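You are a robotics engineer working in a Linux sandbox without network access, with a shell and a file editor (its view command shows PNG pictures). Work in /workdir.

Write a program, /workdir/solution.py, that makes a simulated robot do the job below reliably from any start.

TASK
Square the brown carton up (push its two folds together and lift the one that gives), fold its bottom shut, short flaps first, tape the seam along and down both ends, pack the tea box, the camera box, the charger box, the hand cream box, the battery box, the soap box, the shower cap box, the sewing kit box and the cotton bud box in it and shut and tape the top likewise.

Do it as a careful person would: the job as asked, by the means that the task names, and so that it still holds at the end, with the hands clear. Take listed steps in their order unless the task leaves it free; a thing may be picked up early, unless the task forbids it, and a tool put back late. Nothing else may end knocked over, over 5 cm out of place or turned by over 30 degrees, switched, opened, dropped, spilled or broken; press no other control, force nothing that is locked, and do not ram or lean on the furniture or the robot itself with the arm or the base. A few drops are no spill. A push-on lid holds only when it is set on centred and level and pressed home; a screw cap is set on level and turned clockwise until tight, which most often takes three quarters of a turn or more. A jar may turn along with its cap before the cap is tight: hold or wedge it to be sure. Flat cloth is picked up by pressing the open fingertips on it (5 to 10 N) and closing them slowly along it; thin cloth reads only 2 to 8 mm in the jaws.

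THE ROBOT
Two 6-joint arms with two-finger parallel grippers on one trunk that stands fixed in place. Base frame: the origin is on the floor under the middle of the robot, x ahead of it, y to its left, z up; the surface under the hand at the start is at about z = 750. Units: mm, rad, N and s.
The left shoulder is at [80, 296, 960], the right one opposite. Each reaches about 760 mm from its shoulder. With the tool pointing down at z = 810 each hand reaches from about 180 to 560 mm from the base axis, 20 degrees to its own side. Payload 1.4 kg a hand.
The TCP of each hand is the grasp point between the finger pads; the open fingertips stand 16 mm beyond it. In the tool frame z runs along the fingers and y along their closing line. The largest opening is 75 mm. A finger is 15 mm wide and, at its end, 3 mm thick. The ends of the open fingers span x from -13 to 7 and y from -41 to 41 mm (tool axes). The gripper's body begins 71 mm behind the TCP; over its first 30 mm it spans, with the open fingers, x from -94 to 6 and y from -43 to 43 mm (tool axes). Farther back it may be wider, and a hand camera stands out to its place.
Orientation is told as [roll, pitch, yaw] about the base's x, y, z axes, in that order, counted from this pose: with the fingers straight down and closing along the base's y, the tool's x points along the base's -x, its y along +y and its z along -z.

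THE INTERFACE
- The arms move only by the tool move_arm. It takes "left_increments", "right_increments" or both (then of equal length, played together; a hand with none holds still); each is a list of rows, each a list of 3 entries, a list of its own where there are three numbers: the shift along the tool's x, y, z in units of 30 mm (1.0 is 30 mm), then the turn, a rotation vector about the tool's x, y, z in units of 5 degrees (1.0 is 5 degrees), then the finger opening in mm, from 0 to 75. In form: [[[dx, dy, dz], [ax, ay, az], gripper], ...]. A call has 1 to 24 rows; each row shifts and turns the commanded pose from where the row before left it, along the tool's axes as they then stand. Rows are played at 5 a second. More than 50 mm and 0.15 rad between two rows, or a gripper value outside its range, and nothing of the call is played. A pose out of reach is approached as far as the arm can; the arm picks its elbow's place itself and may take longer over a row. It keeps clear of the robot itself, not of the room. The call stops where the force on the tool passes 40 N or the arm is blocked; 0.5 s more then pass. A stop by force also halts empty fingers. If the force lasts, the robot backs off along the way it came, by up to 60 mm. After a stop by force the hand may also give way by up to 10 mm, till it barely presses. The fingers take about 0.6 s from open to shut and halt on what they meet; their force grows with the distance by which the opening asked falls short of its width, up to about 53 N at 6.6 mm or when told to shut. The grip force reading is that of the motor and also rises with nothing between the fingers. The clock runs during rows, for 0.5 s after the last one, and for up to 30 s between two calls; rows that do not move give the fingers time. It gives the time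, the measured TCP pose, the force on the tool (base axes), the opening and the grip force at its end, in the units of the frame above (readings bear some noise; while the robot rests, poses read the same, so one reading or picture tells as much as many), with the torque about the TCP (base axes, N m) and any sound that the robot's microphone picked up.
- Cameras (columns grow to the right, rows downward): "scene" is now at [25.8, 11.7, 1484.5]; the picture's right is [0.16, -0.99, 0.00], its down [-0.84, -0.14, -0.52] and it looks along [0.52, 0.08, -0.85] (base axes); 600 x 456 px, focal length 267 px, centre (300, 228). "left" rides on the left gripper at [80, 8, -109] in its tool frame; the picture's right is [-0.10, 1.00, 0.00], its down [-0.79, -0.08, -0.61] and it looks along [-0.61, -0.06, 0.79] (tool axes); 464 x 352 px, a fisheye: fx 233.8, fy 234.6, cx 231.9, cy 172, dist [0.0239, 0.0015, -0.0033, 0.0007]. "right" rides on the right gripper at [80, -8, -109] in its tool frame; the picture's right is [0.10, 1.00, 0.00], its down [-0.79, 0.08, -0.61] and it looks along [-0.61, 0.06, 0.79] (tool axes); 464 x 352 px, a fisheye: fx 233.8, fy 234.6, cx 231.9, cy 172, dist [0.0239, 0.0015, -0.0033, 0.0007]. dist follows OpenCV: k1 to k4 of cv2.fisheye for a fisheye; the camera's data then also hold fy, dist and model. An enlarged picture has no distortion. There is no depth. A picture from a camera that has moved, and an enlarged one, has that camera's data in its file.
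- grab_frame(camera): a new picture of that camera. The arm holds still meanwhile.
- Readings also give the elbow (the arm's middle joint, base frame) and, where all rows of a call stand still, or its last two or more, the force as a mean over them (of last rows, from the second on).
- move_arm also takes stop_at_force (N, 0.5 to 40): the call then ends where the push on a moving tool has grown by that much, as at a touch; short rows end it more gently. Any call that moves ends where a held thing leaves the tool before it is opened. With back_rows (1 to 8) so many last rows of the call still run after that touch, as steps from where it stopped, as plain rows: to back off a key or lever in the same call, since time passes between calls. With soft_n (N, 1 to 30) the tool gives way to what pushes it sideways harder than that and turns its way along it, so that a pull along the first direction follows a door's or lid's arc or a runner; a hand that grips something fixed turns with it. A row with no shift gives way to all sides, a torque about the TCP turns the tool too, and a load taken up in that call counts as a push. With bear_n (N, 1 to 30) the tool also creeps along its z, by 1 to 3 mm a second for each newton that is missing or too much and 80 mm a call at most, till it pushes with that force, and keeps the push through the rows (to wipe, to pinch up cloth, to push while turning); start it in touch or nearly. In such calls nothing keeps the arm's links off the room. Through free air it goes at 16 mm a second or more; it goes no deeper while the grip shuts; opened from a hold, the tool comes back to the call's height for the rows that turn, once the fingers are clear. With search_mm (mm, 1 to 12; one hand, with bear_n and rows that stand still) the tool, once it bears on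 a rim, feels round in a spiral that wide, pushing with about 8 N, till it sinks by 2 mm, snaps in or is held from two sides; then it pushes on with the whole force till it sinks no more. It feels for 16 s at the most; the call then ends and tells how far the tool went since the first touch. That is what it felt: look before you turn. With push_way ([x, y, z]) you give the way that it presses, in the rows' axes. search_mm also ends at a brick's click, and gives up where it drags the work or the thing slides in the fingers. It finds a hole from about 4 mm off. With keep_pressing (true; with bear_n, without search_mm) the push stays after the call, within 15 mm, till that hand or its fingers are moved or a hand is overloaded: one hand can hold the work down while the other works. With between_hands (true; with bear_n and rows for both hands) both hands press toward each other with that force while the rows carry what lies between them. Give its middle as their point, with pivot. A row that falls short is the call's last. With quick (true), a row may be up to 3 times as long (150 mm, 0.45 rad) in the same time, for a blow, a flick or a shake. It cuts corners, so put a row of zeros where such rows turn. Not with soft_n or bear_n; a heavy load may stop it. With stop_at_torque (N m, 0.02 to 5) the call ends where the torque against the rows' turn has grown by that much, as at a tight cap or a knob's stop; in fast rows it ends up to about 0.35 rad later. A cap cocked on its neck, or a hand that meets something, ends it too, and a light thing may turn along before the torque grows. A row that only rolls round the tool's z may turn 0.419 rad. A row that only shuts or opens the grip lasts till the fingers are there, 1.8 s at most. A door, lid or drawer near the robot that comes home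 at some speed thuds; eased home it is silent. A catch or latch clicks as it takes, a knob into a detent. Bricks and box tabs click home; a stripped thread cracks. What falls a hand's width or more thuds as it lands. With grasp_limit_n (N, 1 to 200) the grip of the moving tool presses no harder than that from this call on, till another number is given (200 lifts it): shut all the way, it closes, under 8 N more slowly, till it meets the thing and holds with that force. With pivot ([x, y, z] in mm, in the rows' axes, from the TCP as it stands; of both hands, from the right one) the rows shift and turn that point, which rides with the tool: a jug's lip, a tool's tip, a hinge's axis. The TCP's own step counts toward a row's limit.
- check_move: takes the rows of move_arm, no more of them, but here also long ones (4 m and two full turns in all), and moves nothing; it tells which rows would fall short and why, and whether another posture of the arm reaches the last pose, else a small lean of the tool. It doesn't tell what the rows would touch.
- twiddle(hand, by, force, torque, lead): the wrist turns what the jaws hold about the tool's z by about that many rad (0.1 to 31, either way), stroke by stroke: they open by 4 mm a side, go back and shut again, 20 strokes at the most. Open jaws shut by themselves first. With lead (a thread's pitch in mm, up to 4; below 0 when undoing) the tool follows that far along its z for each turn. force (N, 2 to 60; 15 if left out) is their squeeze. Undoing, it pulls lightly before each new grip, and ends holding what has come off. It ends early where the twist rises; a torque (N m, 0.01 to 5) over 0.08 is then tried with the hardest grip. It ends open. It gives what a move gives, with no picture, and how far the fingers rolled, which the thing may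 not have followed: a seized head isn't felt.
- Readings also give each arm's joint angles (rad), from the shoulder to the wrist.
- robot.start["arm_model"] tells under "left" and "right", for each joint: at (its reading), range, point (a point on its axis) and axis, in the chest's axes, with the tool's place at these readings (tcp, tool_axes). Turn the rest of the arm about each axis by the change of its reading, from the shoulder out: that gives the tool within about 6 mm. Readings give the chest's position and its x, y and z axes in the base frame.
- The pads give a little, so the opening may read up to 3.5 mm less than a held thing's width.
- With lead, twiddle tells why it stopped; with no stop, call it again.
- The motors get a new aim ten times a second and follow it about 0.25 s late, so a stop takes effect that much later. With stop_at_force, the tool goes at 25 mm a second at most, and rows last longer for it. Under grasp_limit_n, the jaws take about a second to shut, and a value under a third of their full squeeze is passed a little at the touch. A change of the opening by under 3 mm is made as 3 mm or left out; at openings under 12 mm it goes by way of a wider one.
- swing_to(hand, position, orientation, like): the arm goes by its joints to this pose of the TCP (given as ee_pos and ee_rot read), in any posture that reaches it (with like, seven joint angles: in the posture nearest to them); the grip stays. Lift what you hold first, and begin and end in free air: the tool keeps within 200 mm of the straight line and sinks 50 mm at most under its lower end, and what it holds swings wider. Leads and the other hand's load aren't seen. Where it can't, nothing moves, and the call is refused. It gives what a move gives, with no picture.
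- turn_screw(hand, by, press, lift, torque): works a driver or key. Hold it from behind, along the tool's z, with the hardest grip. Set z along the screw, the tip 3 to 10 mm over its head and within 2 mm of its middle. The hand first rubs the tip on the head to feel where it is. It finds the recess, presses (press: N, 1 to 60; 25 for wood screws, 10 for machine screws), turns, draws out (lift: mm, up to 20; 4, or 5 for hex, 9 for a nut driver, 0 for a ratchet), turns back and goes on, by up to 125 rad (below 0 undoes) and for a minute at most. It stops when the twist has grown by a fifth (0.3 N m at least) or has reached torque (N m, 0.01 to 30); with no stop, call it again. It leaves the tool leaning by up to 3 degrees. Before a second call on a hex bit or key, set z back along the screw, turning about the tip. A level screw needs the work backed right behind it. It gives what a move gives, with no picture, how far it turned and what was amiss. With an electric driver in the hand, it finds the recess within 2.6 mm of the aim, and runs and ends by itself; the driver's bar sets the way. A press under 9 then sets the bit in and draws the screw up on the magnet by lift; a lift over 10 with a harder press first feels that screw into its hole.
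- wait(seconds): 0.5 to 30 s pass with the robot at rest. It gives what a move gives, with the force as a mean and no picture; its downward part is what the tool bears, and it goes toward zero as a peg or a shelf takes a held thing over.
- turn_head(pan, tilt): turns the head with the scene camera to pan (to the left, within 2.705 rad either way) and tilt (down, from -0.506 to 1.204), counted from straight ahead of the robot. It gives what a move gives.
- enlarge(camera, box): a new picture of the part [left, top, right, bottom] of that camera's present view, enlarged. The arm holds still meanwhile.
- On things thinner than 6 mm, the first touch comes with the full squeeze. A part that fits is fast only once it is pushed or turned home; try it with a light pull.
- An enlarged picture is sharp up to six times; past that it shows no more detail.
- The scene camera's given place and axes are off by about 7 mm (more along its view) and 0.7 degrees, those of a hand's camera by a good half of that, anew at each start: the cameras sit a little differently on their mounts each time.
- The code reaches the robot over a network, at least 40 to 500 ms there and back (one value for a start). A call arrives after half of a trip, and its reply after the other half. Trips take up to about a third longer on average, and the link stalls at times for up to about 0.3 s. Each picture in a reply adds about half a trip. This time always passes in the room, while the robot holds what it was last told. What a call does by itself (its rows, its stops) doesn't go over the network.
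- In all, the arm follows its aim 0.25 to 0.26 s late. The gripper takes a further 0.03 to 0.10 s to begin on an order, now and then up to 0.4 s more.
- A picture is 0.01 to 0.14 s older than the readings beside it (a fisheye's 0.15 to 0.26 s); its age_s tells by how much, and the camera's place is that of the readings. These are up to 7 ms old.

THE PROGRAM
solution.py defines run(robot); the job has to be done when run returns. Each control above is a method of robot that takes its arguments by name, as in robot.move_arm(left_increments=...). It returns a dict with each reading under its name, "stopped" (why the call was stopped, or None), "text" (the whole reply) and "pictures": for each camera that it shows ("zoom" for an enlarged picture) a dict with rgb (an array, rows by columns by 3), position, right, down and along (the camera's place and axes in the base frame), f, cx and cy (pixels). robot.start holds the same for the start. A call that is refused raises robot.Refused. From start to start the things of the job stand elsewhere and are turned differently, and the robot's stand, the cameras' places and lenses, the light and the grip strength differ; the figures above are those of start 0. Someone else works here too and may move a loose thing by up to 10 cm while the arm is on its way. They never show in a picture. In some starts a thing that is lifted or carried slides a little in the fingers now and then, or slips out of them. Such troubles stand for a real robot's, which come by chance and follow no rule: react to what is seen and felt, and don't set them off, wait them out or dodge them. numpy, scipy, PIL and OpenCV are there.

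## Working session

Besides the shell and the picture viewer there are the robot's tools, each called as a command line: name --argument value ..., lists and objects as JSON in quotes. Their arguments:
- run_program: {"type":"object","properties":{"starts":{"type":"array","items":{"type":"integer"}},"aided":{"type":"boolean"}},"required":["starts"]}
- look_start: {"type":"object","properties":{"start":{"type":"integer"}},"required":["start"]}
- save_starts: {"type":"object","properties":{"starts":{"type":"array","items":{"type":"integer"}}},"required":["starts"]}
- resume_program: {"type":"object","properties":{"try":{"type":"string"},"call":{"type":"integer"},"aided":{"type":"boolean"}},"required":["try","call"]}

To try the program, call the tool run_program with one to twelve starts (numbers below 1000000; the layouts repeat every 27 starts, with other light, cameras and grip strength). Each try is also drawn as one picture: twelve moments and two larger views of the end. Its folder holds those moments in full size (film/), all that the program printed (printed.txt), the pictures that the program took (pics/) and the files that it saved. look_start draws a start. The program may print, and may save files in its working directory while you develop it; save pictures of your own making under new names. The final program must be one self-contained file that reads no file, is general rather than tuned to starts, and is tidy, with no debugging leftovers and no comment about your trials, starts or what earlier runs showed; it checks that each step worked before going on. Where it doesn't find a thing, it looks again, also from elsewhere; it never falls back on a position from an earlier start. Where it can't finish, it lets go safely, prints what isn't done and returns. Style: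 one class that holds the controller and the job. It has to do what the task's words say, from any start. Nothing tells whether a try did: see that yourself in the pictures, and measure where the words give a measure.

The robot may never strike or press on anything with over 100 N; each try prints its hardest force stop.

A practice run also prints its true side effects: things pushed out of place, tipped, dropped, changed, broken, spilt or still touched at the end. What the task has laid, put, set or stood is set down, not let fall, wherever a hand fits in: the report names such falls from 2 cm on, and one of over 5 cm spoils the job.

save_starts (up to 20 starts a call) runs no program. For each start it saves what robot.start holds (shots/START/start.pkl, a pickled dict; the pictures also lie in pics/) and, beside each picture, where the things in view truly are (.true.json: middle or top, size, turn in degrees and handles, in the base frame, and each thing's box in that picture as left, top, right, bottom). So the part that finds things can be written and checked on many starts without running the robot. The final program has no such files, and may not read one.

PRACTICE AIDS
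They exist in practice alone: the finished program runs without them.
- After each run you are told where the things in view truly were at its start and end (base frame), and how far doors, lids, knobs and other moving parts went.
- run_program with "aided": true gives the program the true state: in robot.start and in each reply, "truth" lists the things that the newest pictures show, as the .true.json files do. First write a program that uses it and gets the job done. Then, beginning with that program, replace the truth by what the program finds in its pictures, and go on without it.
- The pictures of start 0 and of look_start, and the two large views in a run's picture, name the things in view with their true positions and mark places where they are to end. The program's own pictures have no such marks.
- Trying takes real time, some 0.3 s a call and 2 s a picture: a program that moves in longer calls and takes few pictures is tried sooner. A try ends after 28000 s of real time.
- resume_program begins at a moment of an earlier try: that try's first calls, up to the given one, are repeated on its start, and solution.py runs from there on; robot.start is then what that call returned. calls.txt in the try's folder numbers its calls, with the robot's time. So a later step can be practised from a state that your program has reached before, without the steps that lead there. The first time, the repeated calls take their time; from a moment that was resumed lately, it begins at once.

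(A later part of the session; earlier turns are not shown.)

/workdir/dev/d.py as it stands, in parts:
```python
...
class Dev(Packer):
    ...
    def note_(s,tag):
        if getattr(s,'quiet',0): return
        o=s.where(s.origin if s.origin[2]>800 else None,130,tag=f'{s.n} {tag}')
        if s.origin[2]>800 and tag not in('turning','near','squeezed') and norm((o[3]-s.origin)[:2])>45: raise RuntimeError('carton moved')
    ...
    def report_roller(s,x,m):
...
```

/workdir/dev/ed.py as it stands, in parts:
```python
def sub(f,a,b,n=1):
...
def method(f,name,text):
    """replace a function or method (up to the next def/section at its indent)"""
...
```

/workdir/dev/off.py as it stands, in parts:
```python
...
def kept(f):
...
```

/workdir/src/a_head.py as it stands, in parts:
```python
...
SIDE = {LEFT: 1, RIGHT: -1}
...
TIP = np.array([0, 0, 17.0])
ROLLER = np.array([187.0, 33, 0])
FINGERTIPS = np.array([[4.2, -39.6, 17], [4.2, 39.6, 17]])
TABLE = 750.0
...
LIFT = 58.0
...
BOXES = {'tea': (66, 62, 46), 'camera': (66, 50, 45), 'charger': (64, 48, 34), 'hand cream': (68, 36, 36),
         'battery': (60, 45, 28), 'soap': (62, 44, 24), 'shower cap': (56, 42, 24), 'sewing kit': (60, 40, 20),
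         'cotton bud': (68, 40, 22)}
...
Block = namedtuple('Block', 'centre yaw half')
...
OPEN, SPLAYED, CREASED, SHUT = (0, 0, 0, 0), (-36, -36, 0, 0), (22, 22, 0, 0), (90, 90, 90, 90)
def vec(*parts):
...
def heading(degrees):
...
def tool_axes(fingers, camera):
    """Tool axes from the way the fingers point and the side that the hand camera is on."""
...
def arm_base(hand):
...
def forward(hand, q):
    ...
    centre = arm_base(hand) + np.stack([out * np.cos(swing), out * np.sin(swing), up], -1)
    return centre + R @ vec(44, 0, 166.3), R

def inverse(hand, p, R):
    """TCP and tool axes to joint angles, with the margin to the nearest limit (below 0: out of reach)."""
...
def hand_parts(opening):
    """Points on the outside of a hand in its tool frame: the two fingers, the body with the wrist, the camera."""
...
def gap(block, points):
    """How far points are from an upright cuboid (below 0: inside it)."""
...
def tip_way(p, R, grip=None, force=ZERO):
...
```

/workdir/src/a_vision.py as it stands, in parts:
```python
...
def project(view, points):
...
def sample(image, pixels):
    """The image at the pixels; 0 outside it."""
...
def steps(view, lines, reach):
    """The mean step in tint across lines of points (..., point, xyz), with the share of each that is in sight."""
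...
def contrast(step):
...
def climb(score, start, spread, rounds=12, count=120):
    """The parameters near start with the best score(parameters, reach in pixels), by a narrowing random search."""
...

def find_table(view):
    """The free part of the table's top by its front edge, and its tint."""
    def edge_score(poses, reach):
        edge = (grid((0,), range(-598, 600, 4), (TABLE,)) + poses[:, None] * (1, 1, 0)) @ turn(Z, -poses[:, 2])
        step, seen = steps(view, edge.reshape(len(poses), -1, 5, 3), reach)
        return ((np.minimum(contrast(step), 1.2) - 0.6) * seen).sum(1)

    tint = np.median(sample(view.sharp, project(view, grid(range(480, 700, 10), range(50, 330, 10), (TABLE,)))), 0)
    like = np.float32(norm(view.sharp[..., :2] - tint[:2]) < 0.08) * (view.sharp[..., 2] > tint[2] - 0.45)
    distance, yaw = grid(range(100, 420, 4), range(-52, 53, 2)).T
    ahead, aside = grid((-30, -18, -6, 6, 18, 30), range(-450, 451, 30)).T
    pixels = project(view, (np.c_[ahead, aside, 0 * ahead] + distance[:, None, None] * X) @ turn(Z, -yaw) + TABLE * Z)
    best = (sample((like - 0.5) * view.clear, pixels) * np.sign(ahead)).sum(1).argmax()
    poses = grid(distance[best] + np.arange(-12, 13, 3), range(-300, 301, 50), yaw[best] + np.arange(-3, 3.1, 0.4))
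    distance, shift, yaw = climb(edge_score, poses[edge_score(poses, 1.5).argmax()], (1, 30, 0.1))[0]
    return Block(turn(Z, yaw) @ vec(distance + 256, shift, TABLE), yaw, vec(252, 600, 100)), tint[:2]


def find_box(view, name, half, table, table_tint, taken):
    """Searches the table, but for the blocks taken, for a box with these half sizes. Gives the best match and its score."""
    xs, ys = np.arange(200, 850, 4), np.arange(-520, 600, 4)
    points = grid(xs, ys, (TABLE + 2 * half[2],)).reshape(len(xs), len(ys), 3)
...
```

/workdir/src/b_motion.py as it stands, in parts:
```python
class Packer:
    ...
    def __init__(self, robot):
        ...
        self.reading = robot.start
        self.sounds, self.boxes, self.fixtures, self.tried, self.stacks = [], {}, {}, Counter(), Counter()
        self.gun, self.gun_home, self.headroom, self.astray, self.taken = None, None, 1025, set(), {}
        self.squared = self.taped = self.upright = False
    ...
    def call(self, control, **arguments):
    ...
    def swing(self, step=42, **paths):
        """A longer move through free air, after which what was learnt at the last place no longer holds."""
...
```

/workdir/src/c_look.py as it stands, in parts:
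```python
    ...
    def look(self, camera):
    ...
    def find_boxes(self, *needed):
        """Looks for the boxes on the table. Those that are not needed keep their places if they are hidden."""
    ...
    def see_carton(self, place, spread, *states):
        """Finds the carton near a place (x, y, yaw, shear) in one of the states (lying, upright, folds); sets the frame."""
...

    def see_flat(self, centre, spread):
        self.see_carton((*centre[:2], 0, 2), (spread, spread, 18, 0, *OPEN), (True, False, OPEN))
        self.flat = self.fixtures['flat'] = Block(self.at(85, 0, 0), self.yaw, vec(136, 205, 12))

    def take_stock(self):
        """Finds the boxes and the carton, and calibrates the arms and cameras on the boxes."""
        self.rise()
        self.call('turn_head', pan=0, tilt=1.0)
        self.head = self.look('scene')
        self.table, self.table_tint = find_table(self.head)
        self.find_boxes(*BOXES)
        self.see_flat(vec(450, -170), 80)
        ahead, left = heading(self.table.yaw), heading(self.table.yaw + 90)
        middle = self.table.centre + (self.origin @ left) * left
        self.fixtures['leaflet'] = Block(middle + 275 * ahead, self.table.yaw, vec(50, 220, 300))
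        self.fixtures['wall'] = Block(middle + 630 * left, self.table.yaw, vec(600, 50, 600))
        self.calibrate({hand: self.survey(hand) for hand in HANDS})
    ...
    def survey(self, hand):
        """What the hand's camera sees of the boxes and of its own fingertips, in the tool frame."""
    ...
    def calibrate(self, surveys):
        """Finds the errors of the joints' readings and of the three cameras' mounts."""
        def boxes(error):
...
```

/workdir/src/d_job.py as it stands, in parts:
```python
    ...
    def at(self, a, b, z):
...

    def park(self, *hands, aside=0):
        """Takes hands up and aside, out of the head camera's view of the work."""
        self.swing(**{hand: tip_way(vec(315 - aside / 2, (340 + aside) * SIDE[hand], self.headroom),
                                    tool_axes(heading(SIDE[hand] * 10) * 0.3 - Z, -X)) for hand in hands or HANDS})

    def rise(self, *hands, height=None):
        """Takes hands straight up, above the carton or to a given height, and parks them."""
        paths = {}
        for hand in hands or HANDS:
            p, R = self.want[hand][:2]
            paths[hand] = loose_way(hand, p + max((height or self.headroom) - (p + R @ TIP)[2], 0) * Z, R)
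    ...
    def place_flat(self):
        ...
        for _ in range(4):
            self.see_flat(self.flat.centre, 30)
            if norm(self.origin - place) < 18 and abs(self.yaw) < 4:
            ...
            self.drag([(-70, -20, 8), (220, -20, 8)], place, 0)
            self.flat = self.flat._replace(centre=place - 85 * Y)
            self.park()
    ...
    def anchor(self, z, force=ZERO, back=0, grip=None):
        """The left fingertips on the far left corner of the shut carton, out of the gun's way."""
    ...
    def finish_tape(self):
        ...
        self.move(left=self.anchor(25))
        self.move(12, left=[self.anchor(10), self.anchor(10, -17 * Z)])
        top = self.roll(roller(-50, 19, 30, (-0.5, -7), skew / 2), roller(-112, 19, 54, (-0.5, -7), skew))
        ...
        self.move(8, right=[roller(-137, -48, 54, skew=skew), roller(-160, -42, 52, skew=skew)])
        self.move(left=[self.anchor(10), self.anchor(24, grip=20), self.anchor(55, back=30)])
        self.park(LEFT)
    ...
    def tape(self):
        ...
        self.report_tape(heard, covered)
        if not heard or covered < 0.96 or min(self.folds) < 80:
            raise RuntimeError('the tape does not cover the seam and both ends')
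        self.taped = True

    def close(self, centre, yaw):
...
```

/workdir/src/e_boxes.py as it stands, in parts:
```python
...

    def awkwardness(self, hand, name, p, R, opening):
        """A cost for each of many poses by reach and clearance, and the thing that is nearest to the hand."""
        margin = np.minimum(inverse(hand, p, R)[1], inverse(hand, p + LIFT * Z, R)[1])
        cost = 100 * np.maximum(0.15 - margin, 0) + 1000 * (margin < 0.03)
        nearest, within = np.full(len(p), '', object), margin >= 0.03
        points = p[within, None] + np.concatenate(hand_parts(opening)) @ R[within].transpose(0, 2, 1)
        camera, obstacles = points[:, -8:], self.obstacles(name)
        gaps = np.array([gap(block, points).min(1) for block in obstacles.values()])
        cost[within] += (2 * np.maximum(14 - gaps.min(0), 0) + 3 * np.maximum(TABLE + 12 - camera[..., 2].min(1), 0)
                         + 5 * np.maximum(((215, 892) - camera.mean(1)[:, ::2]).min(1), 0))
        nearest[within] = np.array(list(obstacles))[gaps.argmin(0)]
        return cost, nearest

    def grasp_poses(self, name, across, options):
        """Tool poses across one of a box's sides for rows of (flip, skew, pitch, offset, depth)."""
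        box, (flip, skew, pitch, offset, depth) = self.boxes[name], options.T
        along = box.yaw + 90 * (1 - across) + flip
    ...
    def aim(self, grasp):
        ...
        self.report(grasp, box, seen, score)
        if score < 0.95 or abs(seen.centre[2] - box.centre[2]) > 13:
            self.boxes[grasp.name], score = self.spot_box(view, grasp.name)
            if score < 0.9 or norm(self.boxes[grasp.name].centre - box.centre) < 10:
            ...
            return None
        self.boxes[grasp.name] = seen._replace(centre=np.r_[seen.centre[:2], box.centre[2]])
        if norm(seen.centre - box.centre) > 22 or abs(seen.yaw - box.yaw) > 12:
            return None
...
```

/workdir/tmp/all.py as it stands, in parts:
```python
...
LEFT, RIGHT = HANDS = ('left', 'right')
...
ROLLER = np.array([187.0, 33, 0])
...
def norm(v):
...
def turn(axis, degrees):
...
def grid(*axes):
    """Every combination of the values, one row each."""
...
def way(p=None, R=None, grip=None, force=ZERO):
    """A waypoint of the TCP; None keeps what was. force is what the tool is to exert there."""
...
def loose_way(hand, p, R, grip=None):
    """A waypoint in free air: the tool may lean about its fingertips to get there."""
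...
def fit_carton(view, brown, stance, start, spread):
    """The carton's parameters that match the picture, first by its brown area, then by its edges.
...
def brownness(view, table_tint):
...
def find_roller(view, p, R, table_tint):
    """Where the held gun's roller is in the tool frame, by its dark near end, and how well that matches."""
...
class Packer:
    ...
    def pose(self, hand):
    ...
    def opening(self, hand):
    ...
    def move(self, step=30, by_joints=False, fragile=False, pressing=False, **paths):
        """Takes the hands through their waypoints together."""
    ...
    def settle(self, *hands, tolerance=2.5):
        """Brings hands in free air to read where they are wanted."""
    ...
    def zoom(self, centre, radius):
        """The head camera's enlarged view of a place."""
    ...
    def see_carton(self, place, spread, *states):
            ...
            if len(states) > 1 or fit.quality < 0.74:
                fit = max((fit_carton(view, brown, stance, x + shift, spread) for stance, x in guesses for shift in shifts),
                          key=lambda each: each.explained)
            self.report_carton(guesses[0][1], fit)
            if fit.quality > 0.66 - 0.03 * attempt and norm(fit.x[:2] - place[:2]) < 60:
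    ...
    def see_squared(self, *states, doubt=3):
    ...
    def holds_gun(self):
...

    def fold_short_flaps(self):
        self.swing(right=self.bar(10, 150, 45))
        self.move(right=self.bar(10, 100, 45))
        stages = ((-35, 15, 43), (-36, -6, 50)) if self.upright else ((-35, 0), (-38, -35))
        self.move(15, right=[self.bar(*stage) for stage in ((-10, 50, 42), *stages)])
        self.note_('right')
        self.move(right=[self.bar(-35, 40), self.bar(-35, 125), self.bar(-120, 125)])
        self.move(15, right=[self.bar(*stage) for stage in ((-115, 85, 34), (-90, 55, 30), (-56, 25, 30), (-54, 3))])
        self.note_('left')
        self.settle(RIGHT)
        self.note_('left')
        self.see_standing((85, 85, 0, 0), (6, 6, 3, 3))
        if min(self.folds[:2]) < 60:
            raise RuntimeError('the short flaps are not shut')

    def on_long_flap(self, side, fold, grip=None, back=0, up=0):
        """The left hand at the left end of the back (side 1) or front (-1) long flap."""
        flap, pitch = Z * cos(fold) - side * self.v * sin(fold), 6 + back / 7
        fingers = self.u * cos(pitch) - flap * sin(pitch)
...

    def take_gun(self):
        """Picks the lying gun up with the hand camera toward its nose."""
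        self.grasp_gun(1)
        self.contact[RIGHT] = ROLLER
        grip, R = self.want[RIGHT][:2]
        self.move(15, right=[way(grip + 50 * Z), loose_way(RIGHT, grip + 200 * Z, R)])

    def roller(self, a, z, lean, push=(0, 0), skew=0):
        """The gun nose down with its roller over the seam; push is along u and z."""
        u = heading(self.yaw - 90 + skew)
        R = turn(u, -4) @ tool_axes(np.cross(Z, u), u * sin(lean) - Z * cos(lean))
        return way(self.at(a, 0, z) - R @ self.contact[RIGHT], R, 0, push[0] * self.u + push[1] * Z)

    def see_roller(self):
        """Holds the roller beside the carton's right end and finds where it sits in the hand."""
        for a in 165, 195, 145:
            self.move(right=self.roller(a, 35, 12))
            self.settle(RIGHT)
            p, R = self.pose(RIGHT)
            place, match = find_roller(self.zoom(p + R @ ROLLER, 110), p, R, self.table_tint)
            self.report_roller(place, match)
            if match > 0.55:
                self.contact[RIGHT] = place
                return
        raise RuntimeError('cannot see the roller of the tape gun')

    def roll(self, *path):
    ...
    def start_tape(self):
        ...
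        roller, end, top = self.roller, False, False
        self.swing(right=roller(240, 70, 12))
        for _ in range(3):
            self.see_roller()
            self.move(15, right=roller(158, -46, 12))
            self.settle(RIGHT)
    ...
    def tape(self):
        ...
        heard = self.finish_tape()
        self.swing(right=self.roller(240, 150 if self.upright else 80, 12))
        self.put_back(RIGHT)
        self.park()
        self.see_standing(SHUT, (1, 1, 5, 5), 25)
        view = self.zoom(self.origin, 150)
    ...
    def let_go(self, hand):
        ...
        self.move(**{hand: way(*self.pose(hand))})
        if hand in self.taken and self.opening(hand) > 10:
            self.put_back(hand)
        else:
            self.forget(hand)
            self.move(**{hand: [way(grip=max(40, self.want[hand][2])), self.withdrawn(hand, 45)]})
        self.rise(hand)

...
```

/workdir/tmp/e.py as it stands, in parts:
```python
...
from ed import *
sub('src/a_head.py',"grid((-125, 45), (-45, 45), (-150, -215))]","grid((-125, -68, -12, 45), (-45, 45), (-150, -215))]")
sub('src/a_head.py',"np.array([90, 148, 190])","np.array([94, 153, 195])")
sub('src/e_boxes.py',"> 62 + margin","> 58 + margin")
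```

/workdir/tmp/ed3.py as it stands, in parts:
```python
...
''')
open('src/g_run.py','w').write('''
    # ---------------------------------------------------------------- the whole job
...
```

View /workdir/tmp/a.png

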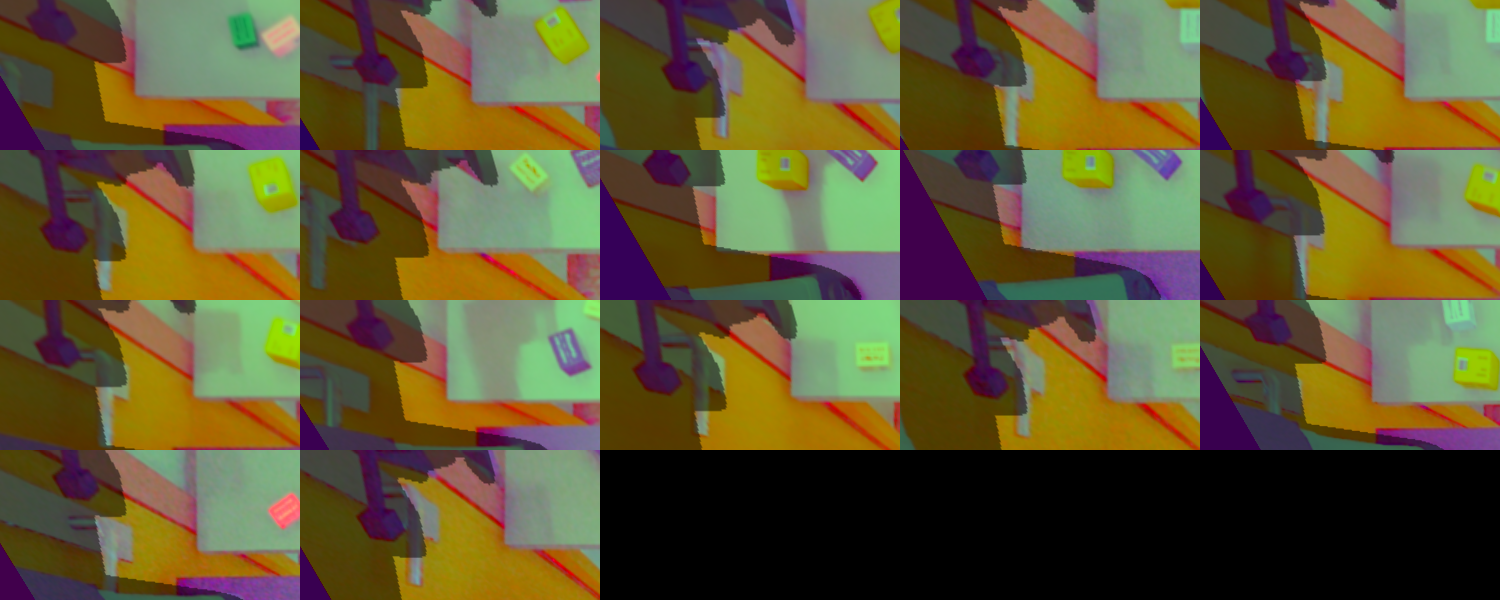

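```bash
cd /workdir && cat > tmp/ed1.py <<'E'
from dev.ed import *
f='src/a_vision.py'; s=open(f).read()
a=s.index("def find_table"); b=s.index("def find_box(")
s=s[:a]+'''def find_table(view):
    """The free part of the table's top by its front edge and its left end, and its tint."""
    def edge_score(poses, reach):
        edge = (grid((0,), range(-495, 400, 10), (TABLE,)) + poses[:, None, :1] * X) @ turn(Z, -poses[:, 1])
        step, seen = steps(view, edge.reshape(len(poses), -1, 10, 3), reach)
        return (contrast(step) * seen).sum(1)

    tint = np.median(sample(view.sharp, project(view, grid(range(480, 700, 10), range(50, 330, 10), (TABLE,)))), 0)
    unlike = norm(view.sharp[..., :2] - tint[:2])
    like = (np.float32(unlike < 0.08) * (view.sharp[..., 2] > tint[2] - 0.45) - 0.5) * view.clear
    poses = grid(range(100, 420, 4), range(-52, 53, 2))
    across = grid((-30, -18, -6, 6, 18, 30), range(-450, 451, 30), (TABLE,))
    pixels = project(view, (across + poses[:, None, :1] * X) @ turn(Z, -poses[:, 1]))
    distance, yaw = climb(edge_score, poses[(sample(like, pixels) @ np.sign(across[:, 0])).argmax()], (4, 1))[0]
    strip = grid(distance + vec(12, 24, 36), range(350, 850, 4), (TABLE,)).reshape(3, -1, 3)
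    on_table = sample(unlike, project(view, strip @ turn(Z, -yaw))).min(0) < 0.13
    end = strip[0, np.cumsum(on_table - 0.85).argmax(), 1]
    return Block(turn(Z, yaw) @ vec(distance + 256, end - 600, TABLE), yaw, vec(252, 600, 100)), tint[:2]


'''+s[b:]
open(f,'w').write(s)
E
python3 -m tmp.ed1; python3 -m tmp.t4; python3 -m tmp.t3 | sort -k2 -n | cut -c6- | cut -d[ -f1,2 | paste - - -
```

```text
0 4 | 1 0 | 2 9 | 3 25 | 3 5 | 5 -3 | 6 4 | 7 13 | 7 5 | 8 13 | 8 1 | 9 -1 | 10 28 | 10 0 | 11 -8 | 12 -2 | 13 -2 | 114_start0 0 [238.2 582. ] -0.7 	119_start1000 1 [287.6 506. ] 0.2 	119_start1001 2 [335.2 438. ] -0.5 
113_start3 3 [281.9 462. ] -1.1 	119_start1002 3 [275.5 442. ] -0.6 	119_start1003 4 [141.4 654. ] -45.7 
114_start5 5 [323.6 462. ] -0.1 	114_start6 6 [331. 574.] -0.3 	114_start7 7 [185. 618.] -0.3 
119_start1006 7 [185.1 606. ] -0.4 	113_start8 8 [281.6 474. ] -1.6 	119_start1007 8 [290.7 462. ] 0.1 
114_start9 9 [237.2 554. ] 0.3 	114_start10 10 [333.6 462. ] 0.7 	119_start1009 10 [333.4 434. ] -0.1 
114_start11 11 [234.4 498. ] 1.1 	119_start1011 12 [245.6 450. ] 0.9 	114_start13 13 [333.6 426. ] 1.8 
```

```bash
cd /workdir && cat > tmp/ed1.py <<'E'
from dev.ed import *
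f='src/c_look.py'
method(f,'see_flat','''    def see_flat(self, centre, spread):
        yaw = self.flat.yaw if 'flat' in self.fixtures else self.table.yaw
        self.see_carton((*centre[:2], yaw, 2), (spread, spread, 18, 0, *OPEN), (True, False, OPEN))
        self.flat = self.fixtures['flat'] = Block(self.at(85, 0, 0), self.yaw, vec(136, 205, 12))

    def on_table(self, ahead, left):
        """A point given from the middle of the table's front edge."""
        return self.table.centre + turn(Z, self.table.yaw) @ vec(ahead - 256, left, 0)

    def see_table(self):
        """Finds the table, and with it the leaflet on it and the wall and the door's lever beside it."""
        self.head = self.look('scene')
        self.table, self.table_tint = find_table(self.head)
        for name, (ahead, left, up, *half) in FIXTURES.items():
            self.fixtures[name] = Block(self.on_table(ahead, left) + up * Z, self.table.yaw, vec(*half))
''')
method(f,'take_stock','''    def take_stock(self):
        """Finds the boxes and the carton, and calibrates the arms and cameras on the boxes."""
        self.rise()
        self.call('turn_head', pan=0, tilt=1.0)
        self.see_table()
        self.find_boxes(*BOXES)
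        self.see_flat(self.on_table(165, -55), 60)
        self.calibrate({hand: self.survey(hand) for hand in HANDS})
        self.see_table()
        self.see_flat(self.flat.centre, 15)
        self.lane = np.clip(self.origin[1] - 30, -130, -75)
''')
f='src/d_job.py'
method(f,'park','''    def park(self, *hands, aside=0):
        """Takes hands up and aside, out of the head camera's view of the work."""
        paths = {}
        for hand in hands or HANDS:
            p = vec(315 - aside / 2, (340 + aside) * SIDE[hand], self.headroom)
            if 'wall' in self.fixtures:
                p[1] -= max(115 - gap(self.fixtures['wall'], p), 0)
            paths[hand] = tip_way(p, tool_axes(heading(SIDE[hand] * 10) * 0.3 - Z, -X))
        self.swing(**paths)
''')
sub(f,"self.flat = self.flat._replace(centre=place - 85 * Y)","self.flat = self.flat._replace(centre=place - 85 * Y, yaw=0)")
sub(f,"self.anchor(10, -17 * Z)]","self.anchor(10, (-12 if self.upright else -15) * Z)]")
sub(f,"[self.anchor(10), self.anchor(24, grip=20), self.anchor(55, back=30)]","[self.anchor(10), self.anchor(24, back=8), self.anchor(55, back=30)]")
sub(f," or covered < 0.96 or min(self.folds) < 80:"," or covered < 0.96:")
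sub(f,"        self.taped = True\n","        self.taped, self.folds = True, vec(*SHUT)\n")
f='src/e_boxes.py'
method(f,'awkwardness','''    def awkwardness(self, hand, name, p, R, opening):
        """A cost for each of many poses by reach and clearance, and the thing that is nearest to the hand."""
        margin = np.minimum(inverse(hand, p, R)[1], inverse(hand, p + LIFT * Z, R)[1])
        cost = 100 * np.maximum(0.15 - margin, 0) + 1000 * (margin < 0.03)
        nearest, within = np.full(len(p), '', object), margin >= 0.03
        p, R = p[within], R[within]
        points = p[:, None] + np.concatenate(hand_parts(opening)) @ R.transpose(0, 2, 1)
        camera, obstacles = points[:, -8:], self.obstacles(name)
        gaps = np.array([gap(block, points).min(1) for block in obstacles.values()])
        room = np.minimum(gap(self.fixtures['wall'], points).min(1),
                          gap(self.fixtures['lever'], np.linspace(arm_base(hand), p - R @ WRIST, 12)).min(0) - 45)
        cost[within] += (2 * np.maximum(14 - gaps.min(0), 0) + 3 * np.maximum(TABLE + 12 - camera[..., 2].min(1), 0)
                         + 5 * np.maximum(((215, 892) - camera.mean(1)[:, ::2]).min(1), 0) + 8 * np.maximum(15 - room, 0))
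        nearest[within] = np.array(list(obstacles))[gaps.argmin(0)]
        return cost, nearest
''')
sub(f,"        if score < 0.95 or abs(seen.centre[2] - box.centre[2]) > 13:\n","        needed = max((0.75 if grasp.name in PALE else 0.95) - 0.1 * self.unseen[grasp.name], 0.5)\n        if score < needed or abs(seen.centre[2] - box.centre[2]) > 13:\n            self.unseen[grasp.name] += 1\n")
sub(f,"        self.boxes[grasp.name] = seen._replace(centre=np.r_[seen.centre[:2], box.centre[2]])\n","        self.unseen[grasp.name] = 0\n        self.boxes[grasp.name] = seen._replace(centre=np.r_[seen.centre[:2], box.centre[2]])\n")
sub('src/b_motion.py',"        self.sounds, self.boxes, self.fixtures, self.tried, self.stacks = [], {}, {}, Counter(), Counter()\n","        self.sounds, self.boxes, self.fixtures = [], {}, {}\n        self.tried, self.unseen, self.stacks = Counter(), Counter(), Counter()\n")
f='src/a_head.py'
s=open(f).read().replace("vec(44, 0, 166.3)","WRIST").replace("ROLLER = ","WRIST = np.array([44, 0, 166.3])\nROLLER = ",1); open(f,'w').write(s)
E
python3 -m tmp.ed1; sed -n 1,62p src/a_head.py; cat dev/ed.py
```

```text
"""Square up a flat carton, tape its bottom, pack nine boxes in it and tape its top."""
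import re
from collections import Counter, namedtuple
from contextlib import suppress
from itertools import product

import cv2
import numpy as np
from scipy.optimize import least_squares
from scipy.spatial.transform import Rotation

LEFT, RIGHT = HANDS = ('left', 'right')
SIDE = {LEFT: 1, RIGHT: -1}
X, Y, Z = np.eye(3)
ZERO = np.zeros(3)
DOWN = np.diag([-1.0, 1, -1])

# The arms: link lengths, joint ranges, joint stiffness (N mm per rad), frictional lag and play (rad).
UPPER, FORE, CRANK = 264.0, np.hypot(245, 60), np.arctan2(60, 245)
LOW = np.array([-2.58, -1.536, 0.035, -1.536, 0.035, -2.059])
HIGH = np.array([3.02, 2.059, 3.054, 1.536, 3.107, 2.059])
STIFFNESS = np.array([80, 80, 80, 10, 10, 10]) * 1000.0
LAG = np.radians([0.25, 0.66, 0.6, 0.55, 0.45, 0.43])
PLAY = np.radians([0.21, 0.09, 0.02, 0.09, 0.22, 0.11])
TIP = np.array([0, 0, 17.0])
WRIST = np.array([44, 0, 166.3])
ROLLER = np.array([187.0, 33, 0])
FINGERTIPS = np.array([[4.2, -39.6, 17], [4.2, 39.6, 17]])
TABLE = 750.0
FLOOR = 757.0
GUN_GRIP = 780.0
LIFT = 58.0
RANGE = 0.987  # A box's edges are found a little inside it, and so it seems too far.

# The boxes in packing order: length, width and height as they lie.
BOXES = {'tea': (66, 62, 46), 'camera': (66, 50, 45), 'charger': (64, 48, 34), 'hand cream': (68, 36, 36),
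         'battery': (60, 45, 28), 'soap': (62, 44, 24), 'shower cap': (56, 42, 24), 'sewing kit': (60, 40, 20),
         'cotton bud': (68, 40, 22)}

# Where each box goes, along and across the carton; those with the same place are stacked.
SLOTS = {'tea': (-49, 34), 'camera': (37, 38), 'charger': (37, -41), 'hand cream': (-48, -44), 'battery': (-49, 34),
         'soap': (-48, -44), 'shower cap': (37, 38), 'sewing kit': (37, -41), 'cotton bud': (37, -41)}

# Tints against the table's: the logarithms of red over green, blue over green, and green.
TINTS = {'tea': (0.07, -1.1, 0.25), 'camera': (-0.03, 0.08, -0.95), 'charger': (-0.02, 0.07, 0.41),
         'hand cream': (0.25, 0.06, 0.07), 'battery': (-0.44, 0.59, -0.44), 'soap': (0.03, -0.07, 0.33),
         'shower cap': (-0.33, -0.14, 0.02), 'sewing kit': (0.82, -0.11, -0.77), 'cotton bud': (0.13, 0.36, -0.26)}

Block = namedtuple('Block', 'centre yaw half')
View = namedtuple('View', 'position axes focal middle dist soft sharp clear')
Fit = namedtuple('Fit', 'explained quality stance x')
Grasp = namedtuple('Grasp', 'cost hand name p R opening width nearest')

# Where the carton stands for closing its bottom, for being turned over, for packing and for closing its top.
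BOTTOM_PLACE, TURNING_PLACE = (np.array([462, -115, TABLE]), 11), (np.array([448, -74, TABLE]), -4)
PACKING_PLACE, TOP_PLACE = (np.array([410, -22, TABLE]), 2), (np.array([515, -142, TABLE]), 7)
OPEN_CARTON = Block(PACKING_PLACE[0] + 25 * Y, PACKING_PLACE[1], np.array([94, 153, 195]))

# Folds of the left, right, front and back flaps, inward from upright.
OPEN, SPLAYED, CREASED, SHUT = (0, 0, 0, 0), (-36, -36, 0, 0), (22, 22, 0, 0), (90, 90, 90, 90)


def sub(f,a,b,n=1):
    f='/workdir/'+f; s=open(f).read(); assert a in s,(f,a); open(f,'w').write(s.replace(a,b) if n==0 else s.replace(a,b,n))
def method(f,name,text):
    """replace a function or method (up to the next def/section at its indent)"""
    import re
    f='/workdir/'+f; s=open(f).read(); m=re.search(r'^( *)(@staticmethod\n *)?def '+name+r'\(',s,re.M); assert m,(f,name); ind=m[1]
    e=re.search(r'\n\n+(?= {0,%d}\S)'%len(ind),s[m.end():]); 
    pos=m.end()
    while e and len(re.match(r' *',s[pos+e.end():])[0])>len(ind): pos+=e.end(); e=re.search(r'\n\n+(?= {0,%d}\S)'%len(ind),s[pos:])
    end=pos+e.start() if e else len(s.rstrip('\n'))
    text=text.strip('\n'); open(f,'w').write(s[:m.start()]+text+s[end:] if text else s[:m.start()]+s[end:].lstrip('\n'))
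```

```bash
cd /workdir && cat > tmp/ed1.py <<'E'
from dev.ed import *
f='src/a_head.py'
sub(f,"\nBlock = namedtuple","""PALE = 'charger', 'soap'

# What stands fixed: its middle, from the middle of the table's front edge (ahead, left, up), and its half sizes.
FIXTURES = {'leaflet': (535, 0, 0, 50, 240, 300), 'wall': (100, 660, 0, 700, 50, 600), 'lever': (-97, 588, 255, 75, 38, 40)}

Block = namedtuple""")
E
python3 -m tmp.ed1; cat > tmp/t5.py <<'E'
from dev.off import *
import re
for d in sorted(glob.glob('runs/11[49]_*')):
  for n,tag in re.findall(r'--ck (\d+) (short2?) ',open(d+'/log.txt').read()):
    fs=glob.glob(f'{d}/v_{int(n):04d}_carton.pkl')
    if not fs or (tag=='short' and '119' not in d): continue
    v,im,tint,(st,x,f,tr)=kept(fs[0]); br=brownness(v,tint); o=[]
    for fo in (85,85),(10,85):
        g=f.copy(); g[5:]=*fo,0,0; r=fit_carton(v,br,st,g,vec(12,12,.01,5,.01 if st[1] else 5,6,6,3,3)); o+=[r.explained,round(r.quality,2)]
    print(d[5:],tag,*o)
E
python3 -m tmp.t5 | paste - -
```

```text
119_start1000 short 4940 0.88 4658 0.85	119_start1002 short 4890 0.89 5016 0.86
119_start1002 short2 2372 0.87 2348 0.83	119_start1006 short 5020 0.87 4976 0.83
119_start1006 short2 2302 0.74 3160 0.8	119_start1007 short 4974 0.9 4746 0.89
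119_start1007 short2 2236 0.87 2104 0.85	119_start1009 short 5512 0.93 5354 0.87
119_start1009 short2 3424 0.94 3242 0.88	119_start1011 short 5166 0.91 5134 0.87
119_start1011 short2 3180 0.9 3156 0.84	
```

```bash
cd /workdir && cat > tmp/ed1.py <<'E'
from dev.ed import *
f='src/d_job.py'
method(f,'fold_short_flaps','''    def fold_short_flaps(self):
        """Folds the right flap down under the right hand's body, then the left one under its fingers, which stay on it."""
        bar = self.bar
        self.swing(right=bar(10, 150, 45))
        self.move(right=bar(10, 100, 45))
        stages = ((-35, 15, 43), (-36, -6, 50)) if self.upright else ((-35, 0), (-38, -35))
        self.move(15, right=[bar(*stage) for stage in ((-10, 50, 42), *stages)])
        self.note_('right')
        for a in (-130, -142) if self.upright else (-118, -136):
            self.move(right=[bar(-35, 40), bar(-35, 125), bar(a - 5, 125)])
            self.move(15, right=[bar(a, 86, 34), bar(-108, 76, 33), bar(-90, 55, 30), bar(-56, 25, 30), bar(-54, 3)])
            self.settle(RIGHT)
            self.note_('left')
            self.see_squared(*[(False, self.upright, (fold, 85, 0, 0)) for fold in (85, 12)], doubt=5)
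            if min(self.folds[:2]) > 60:
                return
        raise RuntimeError('the short flaps are not shut')
''')
method(f,'take_gun','''    def take_gun(self):
        """Picks the lying gun up with the hand camera toward its nose, and anew if it has slipped in the fingers."""
        for _ in range(4):
            self.grasp_gun(1)
            self.contact[RIGHT] = ROLLER
            grip, R = self.want[RIGHT][:2]
            self.move(15, right=[way(grip + 50 * Z), loose_way(RIGHT, grip + 200 * Z, R)])
            if self.holds_gun():
                self.swing(right=self.roller(240, 70, 12))
            if not self.holds_gun():
                self.forget(RIGHT)
            elif self.see_roller():
                return
            else:
                self.lay_gun_down()
        raise RuntimeError('the tape gun does not stay in the hand')

    def lay_gun_down(self):
        self.swing(right=self.roller(240, 150 if self.upright else 80, 12))
        self.put_back(RIGHT)
''')
method(f,'see_roller','''    def see_roller(self):
        """Holds the roller beside the carton's right end and finds where it sits in the hand. Whether it was found."""
        for a in 165, 195:
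            self.move(right=self.roller(a, 35, 12))
            self.settle(RIGHT)
            p, R = self.pose(RIGHT)
            place, match = find_roller(self.zoom(p + R @ ROLLER, 110), p, R, self.table_tint)
            self.report_roller(place, match)
            if match > 0.55:
                self.contact[RIGHT] = place
                return True
        return False
''')
sub(f,'''        self.swing(right=roller(240, 70, 12))
        for _ in range(3):
            self.see_roller()
''','''        for again in range(3):
            if again and not self.see_roller():
                break
''')
sub(f,'''        self.swing(right=self.roller(240, 150 if self.upright else 80, 12))
        self.put_back(RIGHT)
        self.park()
''','''        self.lay_gun_down()
        self.park()
''')
f='src/c_look.py'
sub(f,'''                fit = max((fit_carton(view, brown, stance, x + shift, spread) for stance, x in guesses for shift in shifts),
                          key=lambda each: each.explained)
''','''                fits = [fit_carton(view, brown, stance, x + shift, spread) for stance, x in guesses for shift in shifts]
                fit = max(fits, key=lambda each: each.explained * (0.1 + each.quality) ** 2 * (1.12 if each is fits[0] else 1))
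''')
f='src/g_run.py'
sub(f,'''            self.put_back(hand)
''','''            try:
                self.put_back(hand)
            except RuntimeError:
                self.release(hand, np.r_[self.pose(hand)[0][:2], height])
''')
sub(f,'''self.opening(hand) > 10:
''','''self.opening(hand) > 10:
            height = self.taken[hand][0][2]
''')
E
python3 -m tmp.ed1; dev/mk.sh tmp/all.py dev/d.py dev/e1.py; cat >> dev/drystub.py <<'E'

_TL={0:(238,578),1:(288,506),2:(345,437),3:(277,437),4:(141,654),5:(330,461),6:(328,570),7:(190,605),8:(292,461),9:(237,555),10:(340,434),11:(238,510),12:(245,452),13:(335,440)}
def _ft(v):
    y=-45.7*(S==4); return Block(turn(Z,y)@vec(_TL[S][0]+256,_TL[S][1]-600,TABLE),y,vec(252,600,100)),np.zeros(2)
G['find_table']=_ft
E
for L in 2 10 13 3; do python3 dry.py $L 2>&1 | grep -v "^  near\|^  lean" | cut -c1-400 | tail -5; done
```

```text
han:l0 soa:l0 cam:l3 sew:l10 sho:rP18 sho:r17 sho:l12 bat:r20 bat:l12   lean drag 1100 left [ -0. -24.   0.]
tea:l20 cam:l3 cam:l0 cha:l21 han:l14   lean way_in 1886 left [ -6. -18.  -0.]
bat:l1 bat:l0 soa:l14 sho:l6 sew:l8 sew:l0 The carton is packed and taped.
dry ok
cha:l0 sho:l5 tea:l10 sew:l12 cot:rP14 cot:r22 cot:l20 bat:rP25 bat:r50   near lower 1772 right -1 cam bend
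bat:l17   lean drag 1100 left [  0. -24.  -0.]
tea:l1 cam:l24 cam:l0 cha:l5 han:l20 han:l0   lean way_in 1886 left [ -6. -18.  -0.]
bat:l8 bat:l6 soa:l12 sho:l5 sho:l6 sew:l4 sew:l2 cot:l14 cot:l3 The carton is packed and taped.
dry ok
cha:l0 sew:l2 tea:l10 sho:lP12 soa:lP12 bat:rP12 bat:r9 soa:l13 bat:l17 cot:r18 cot:l16 han:rP18 han:lP22 sho:lP24 han:l30   lean drag 1100 left [ -0. -24.  -0.]
tea:l0   lean aim 1723 left [  6. -12.  -0.]
cam:l2 cam:l0 cha:l6 han:l6 han:l6   lean way_in 1886 left [ -6. -18.  -0.]
bat:l21 bat:l6 soa:l39 soa:l5 sho:l5 sho:l0 sew:l0 cot:l8 cot:l4 The carton is packed and taped.
dry ok
cam:l0 sew:l0 soa:l0 han:l5 sho:l10 cot:r12 bat:rP12 cot:l14 bat:r20 bat:l12   lean drag 1100 left [ -0. -24.   0.]
tea:l1 cam:l0 cha:l0 han:l2 han:l0   lean way_in 1886 left [ -6. -18.   0.]
bat:l0 soa:l1 soa:l0 sho:l11 sho:l6 sew:l4 cot:l15 cot:l4 The carton is packed and taped.
dry ok
```

```bash
cd /workdir && python3 - <<'E'
from dev.ed import *
sub('dev/d.py',"        if getattr(s,'quiet',0): return\n","        if getattr(s,'quiet',0) or not s.T: return\n")
E
cat > sum.sh <<'E'
#!/bin/sh
# troubles of the last run
cd /workdir; n=$(ls runs | tail -1 | cut -d_ -f1)
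for d in runs/${RUN:-$n}_*; do echo == $d; grep -n "TROUBLE\|Trouble\|Not done\|packed and\|STOP\|Error\|leant\|heard False" $d/log.txt | sed 's/; the commanded.*//' | cut -c1-130 | head -${1:-9}; done
E
chmod +x sum.sh; cat src/*.py > tmp/all.py
```

```text
(no output)
```

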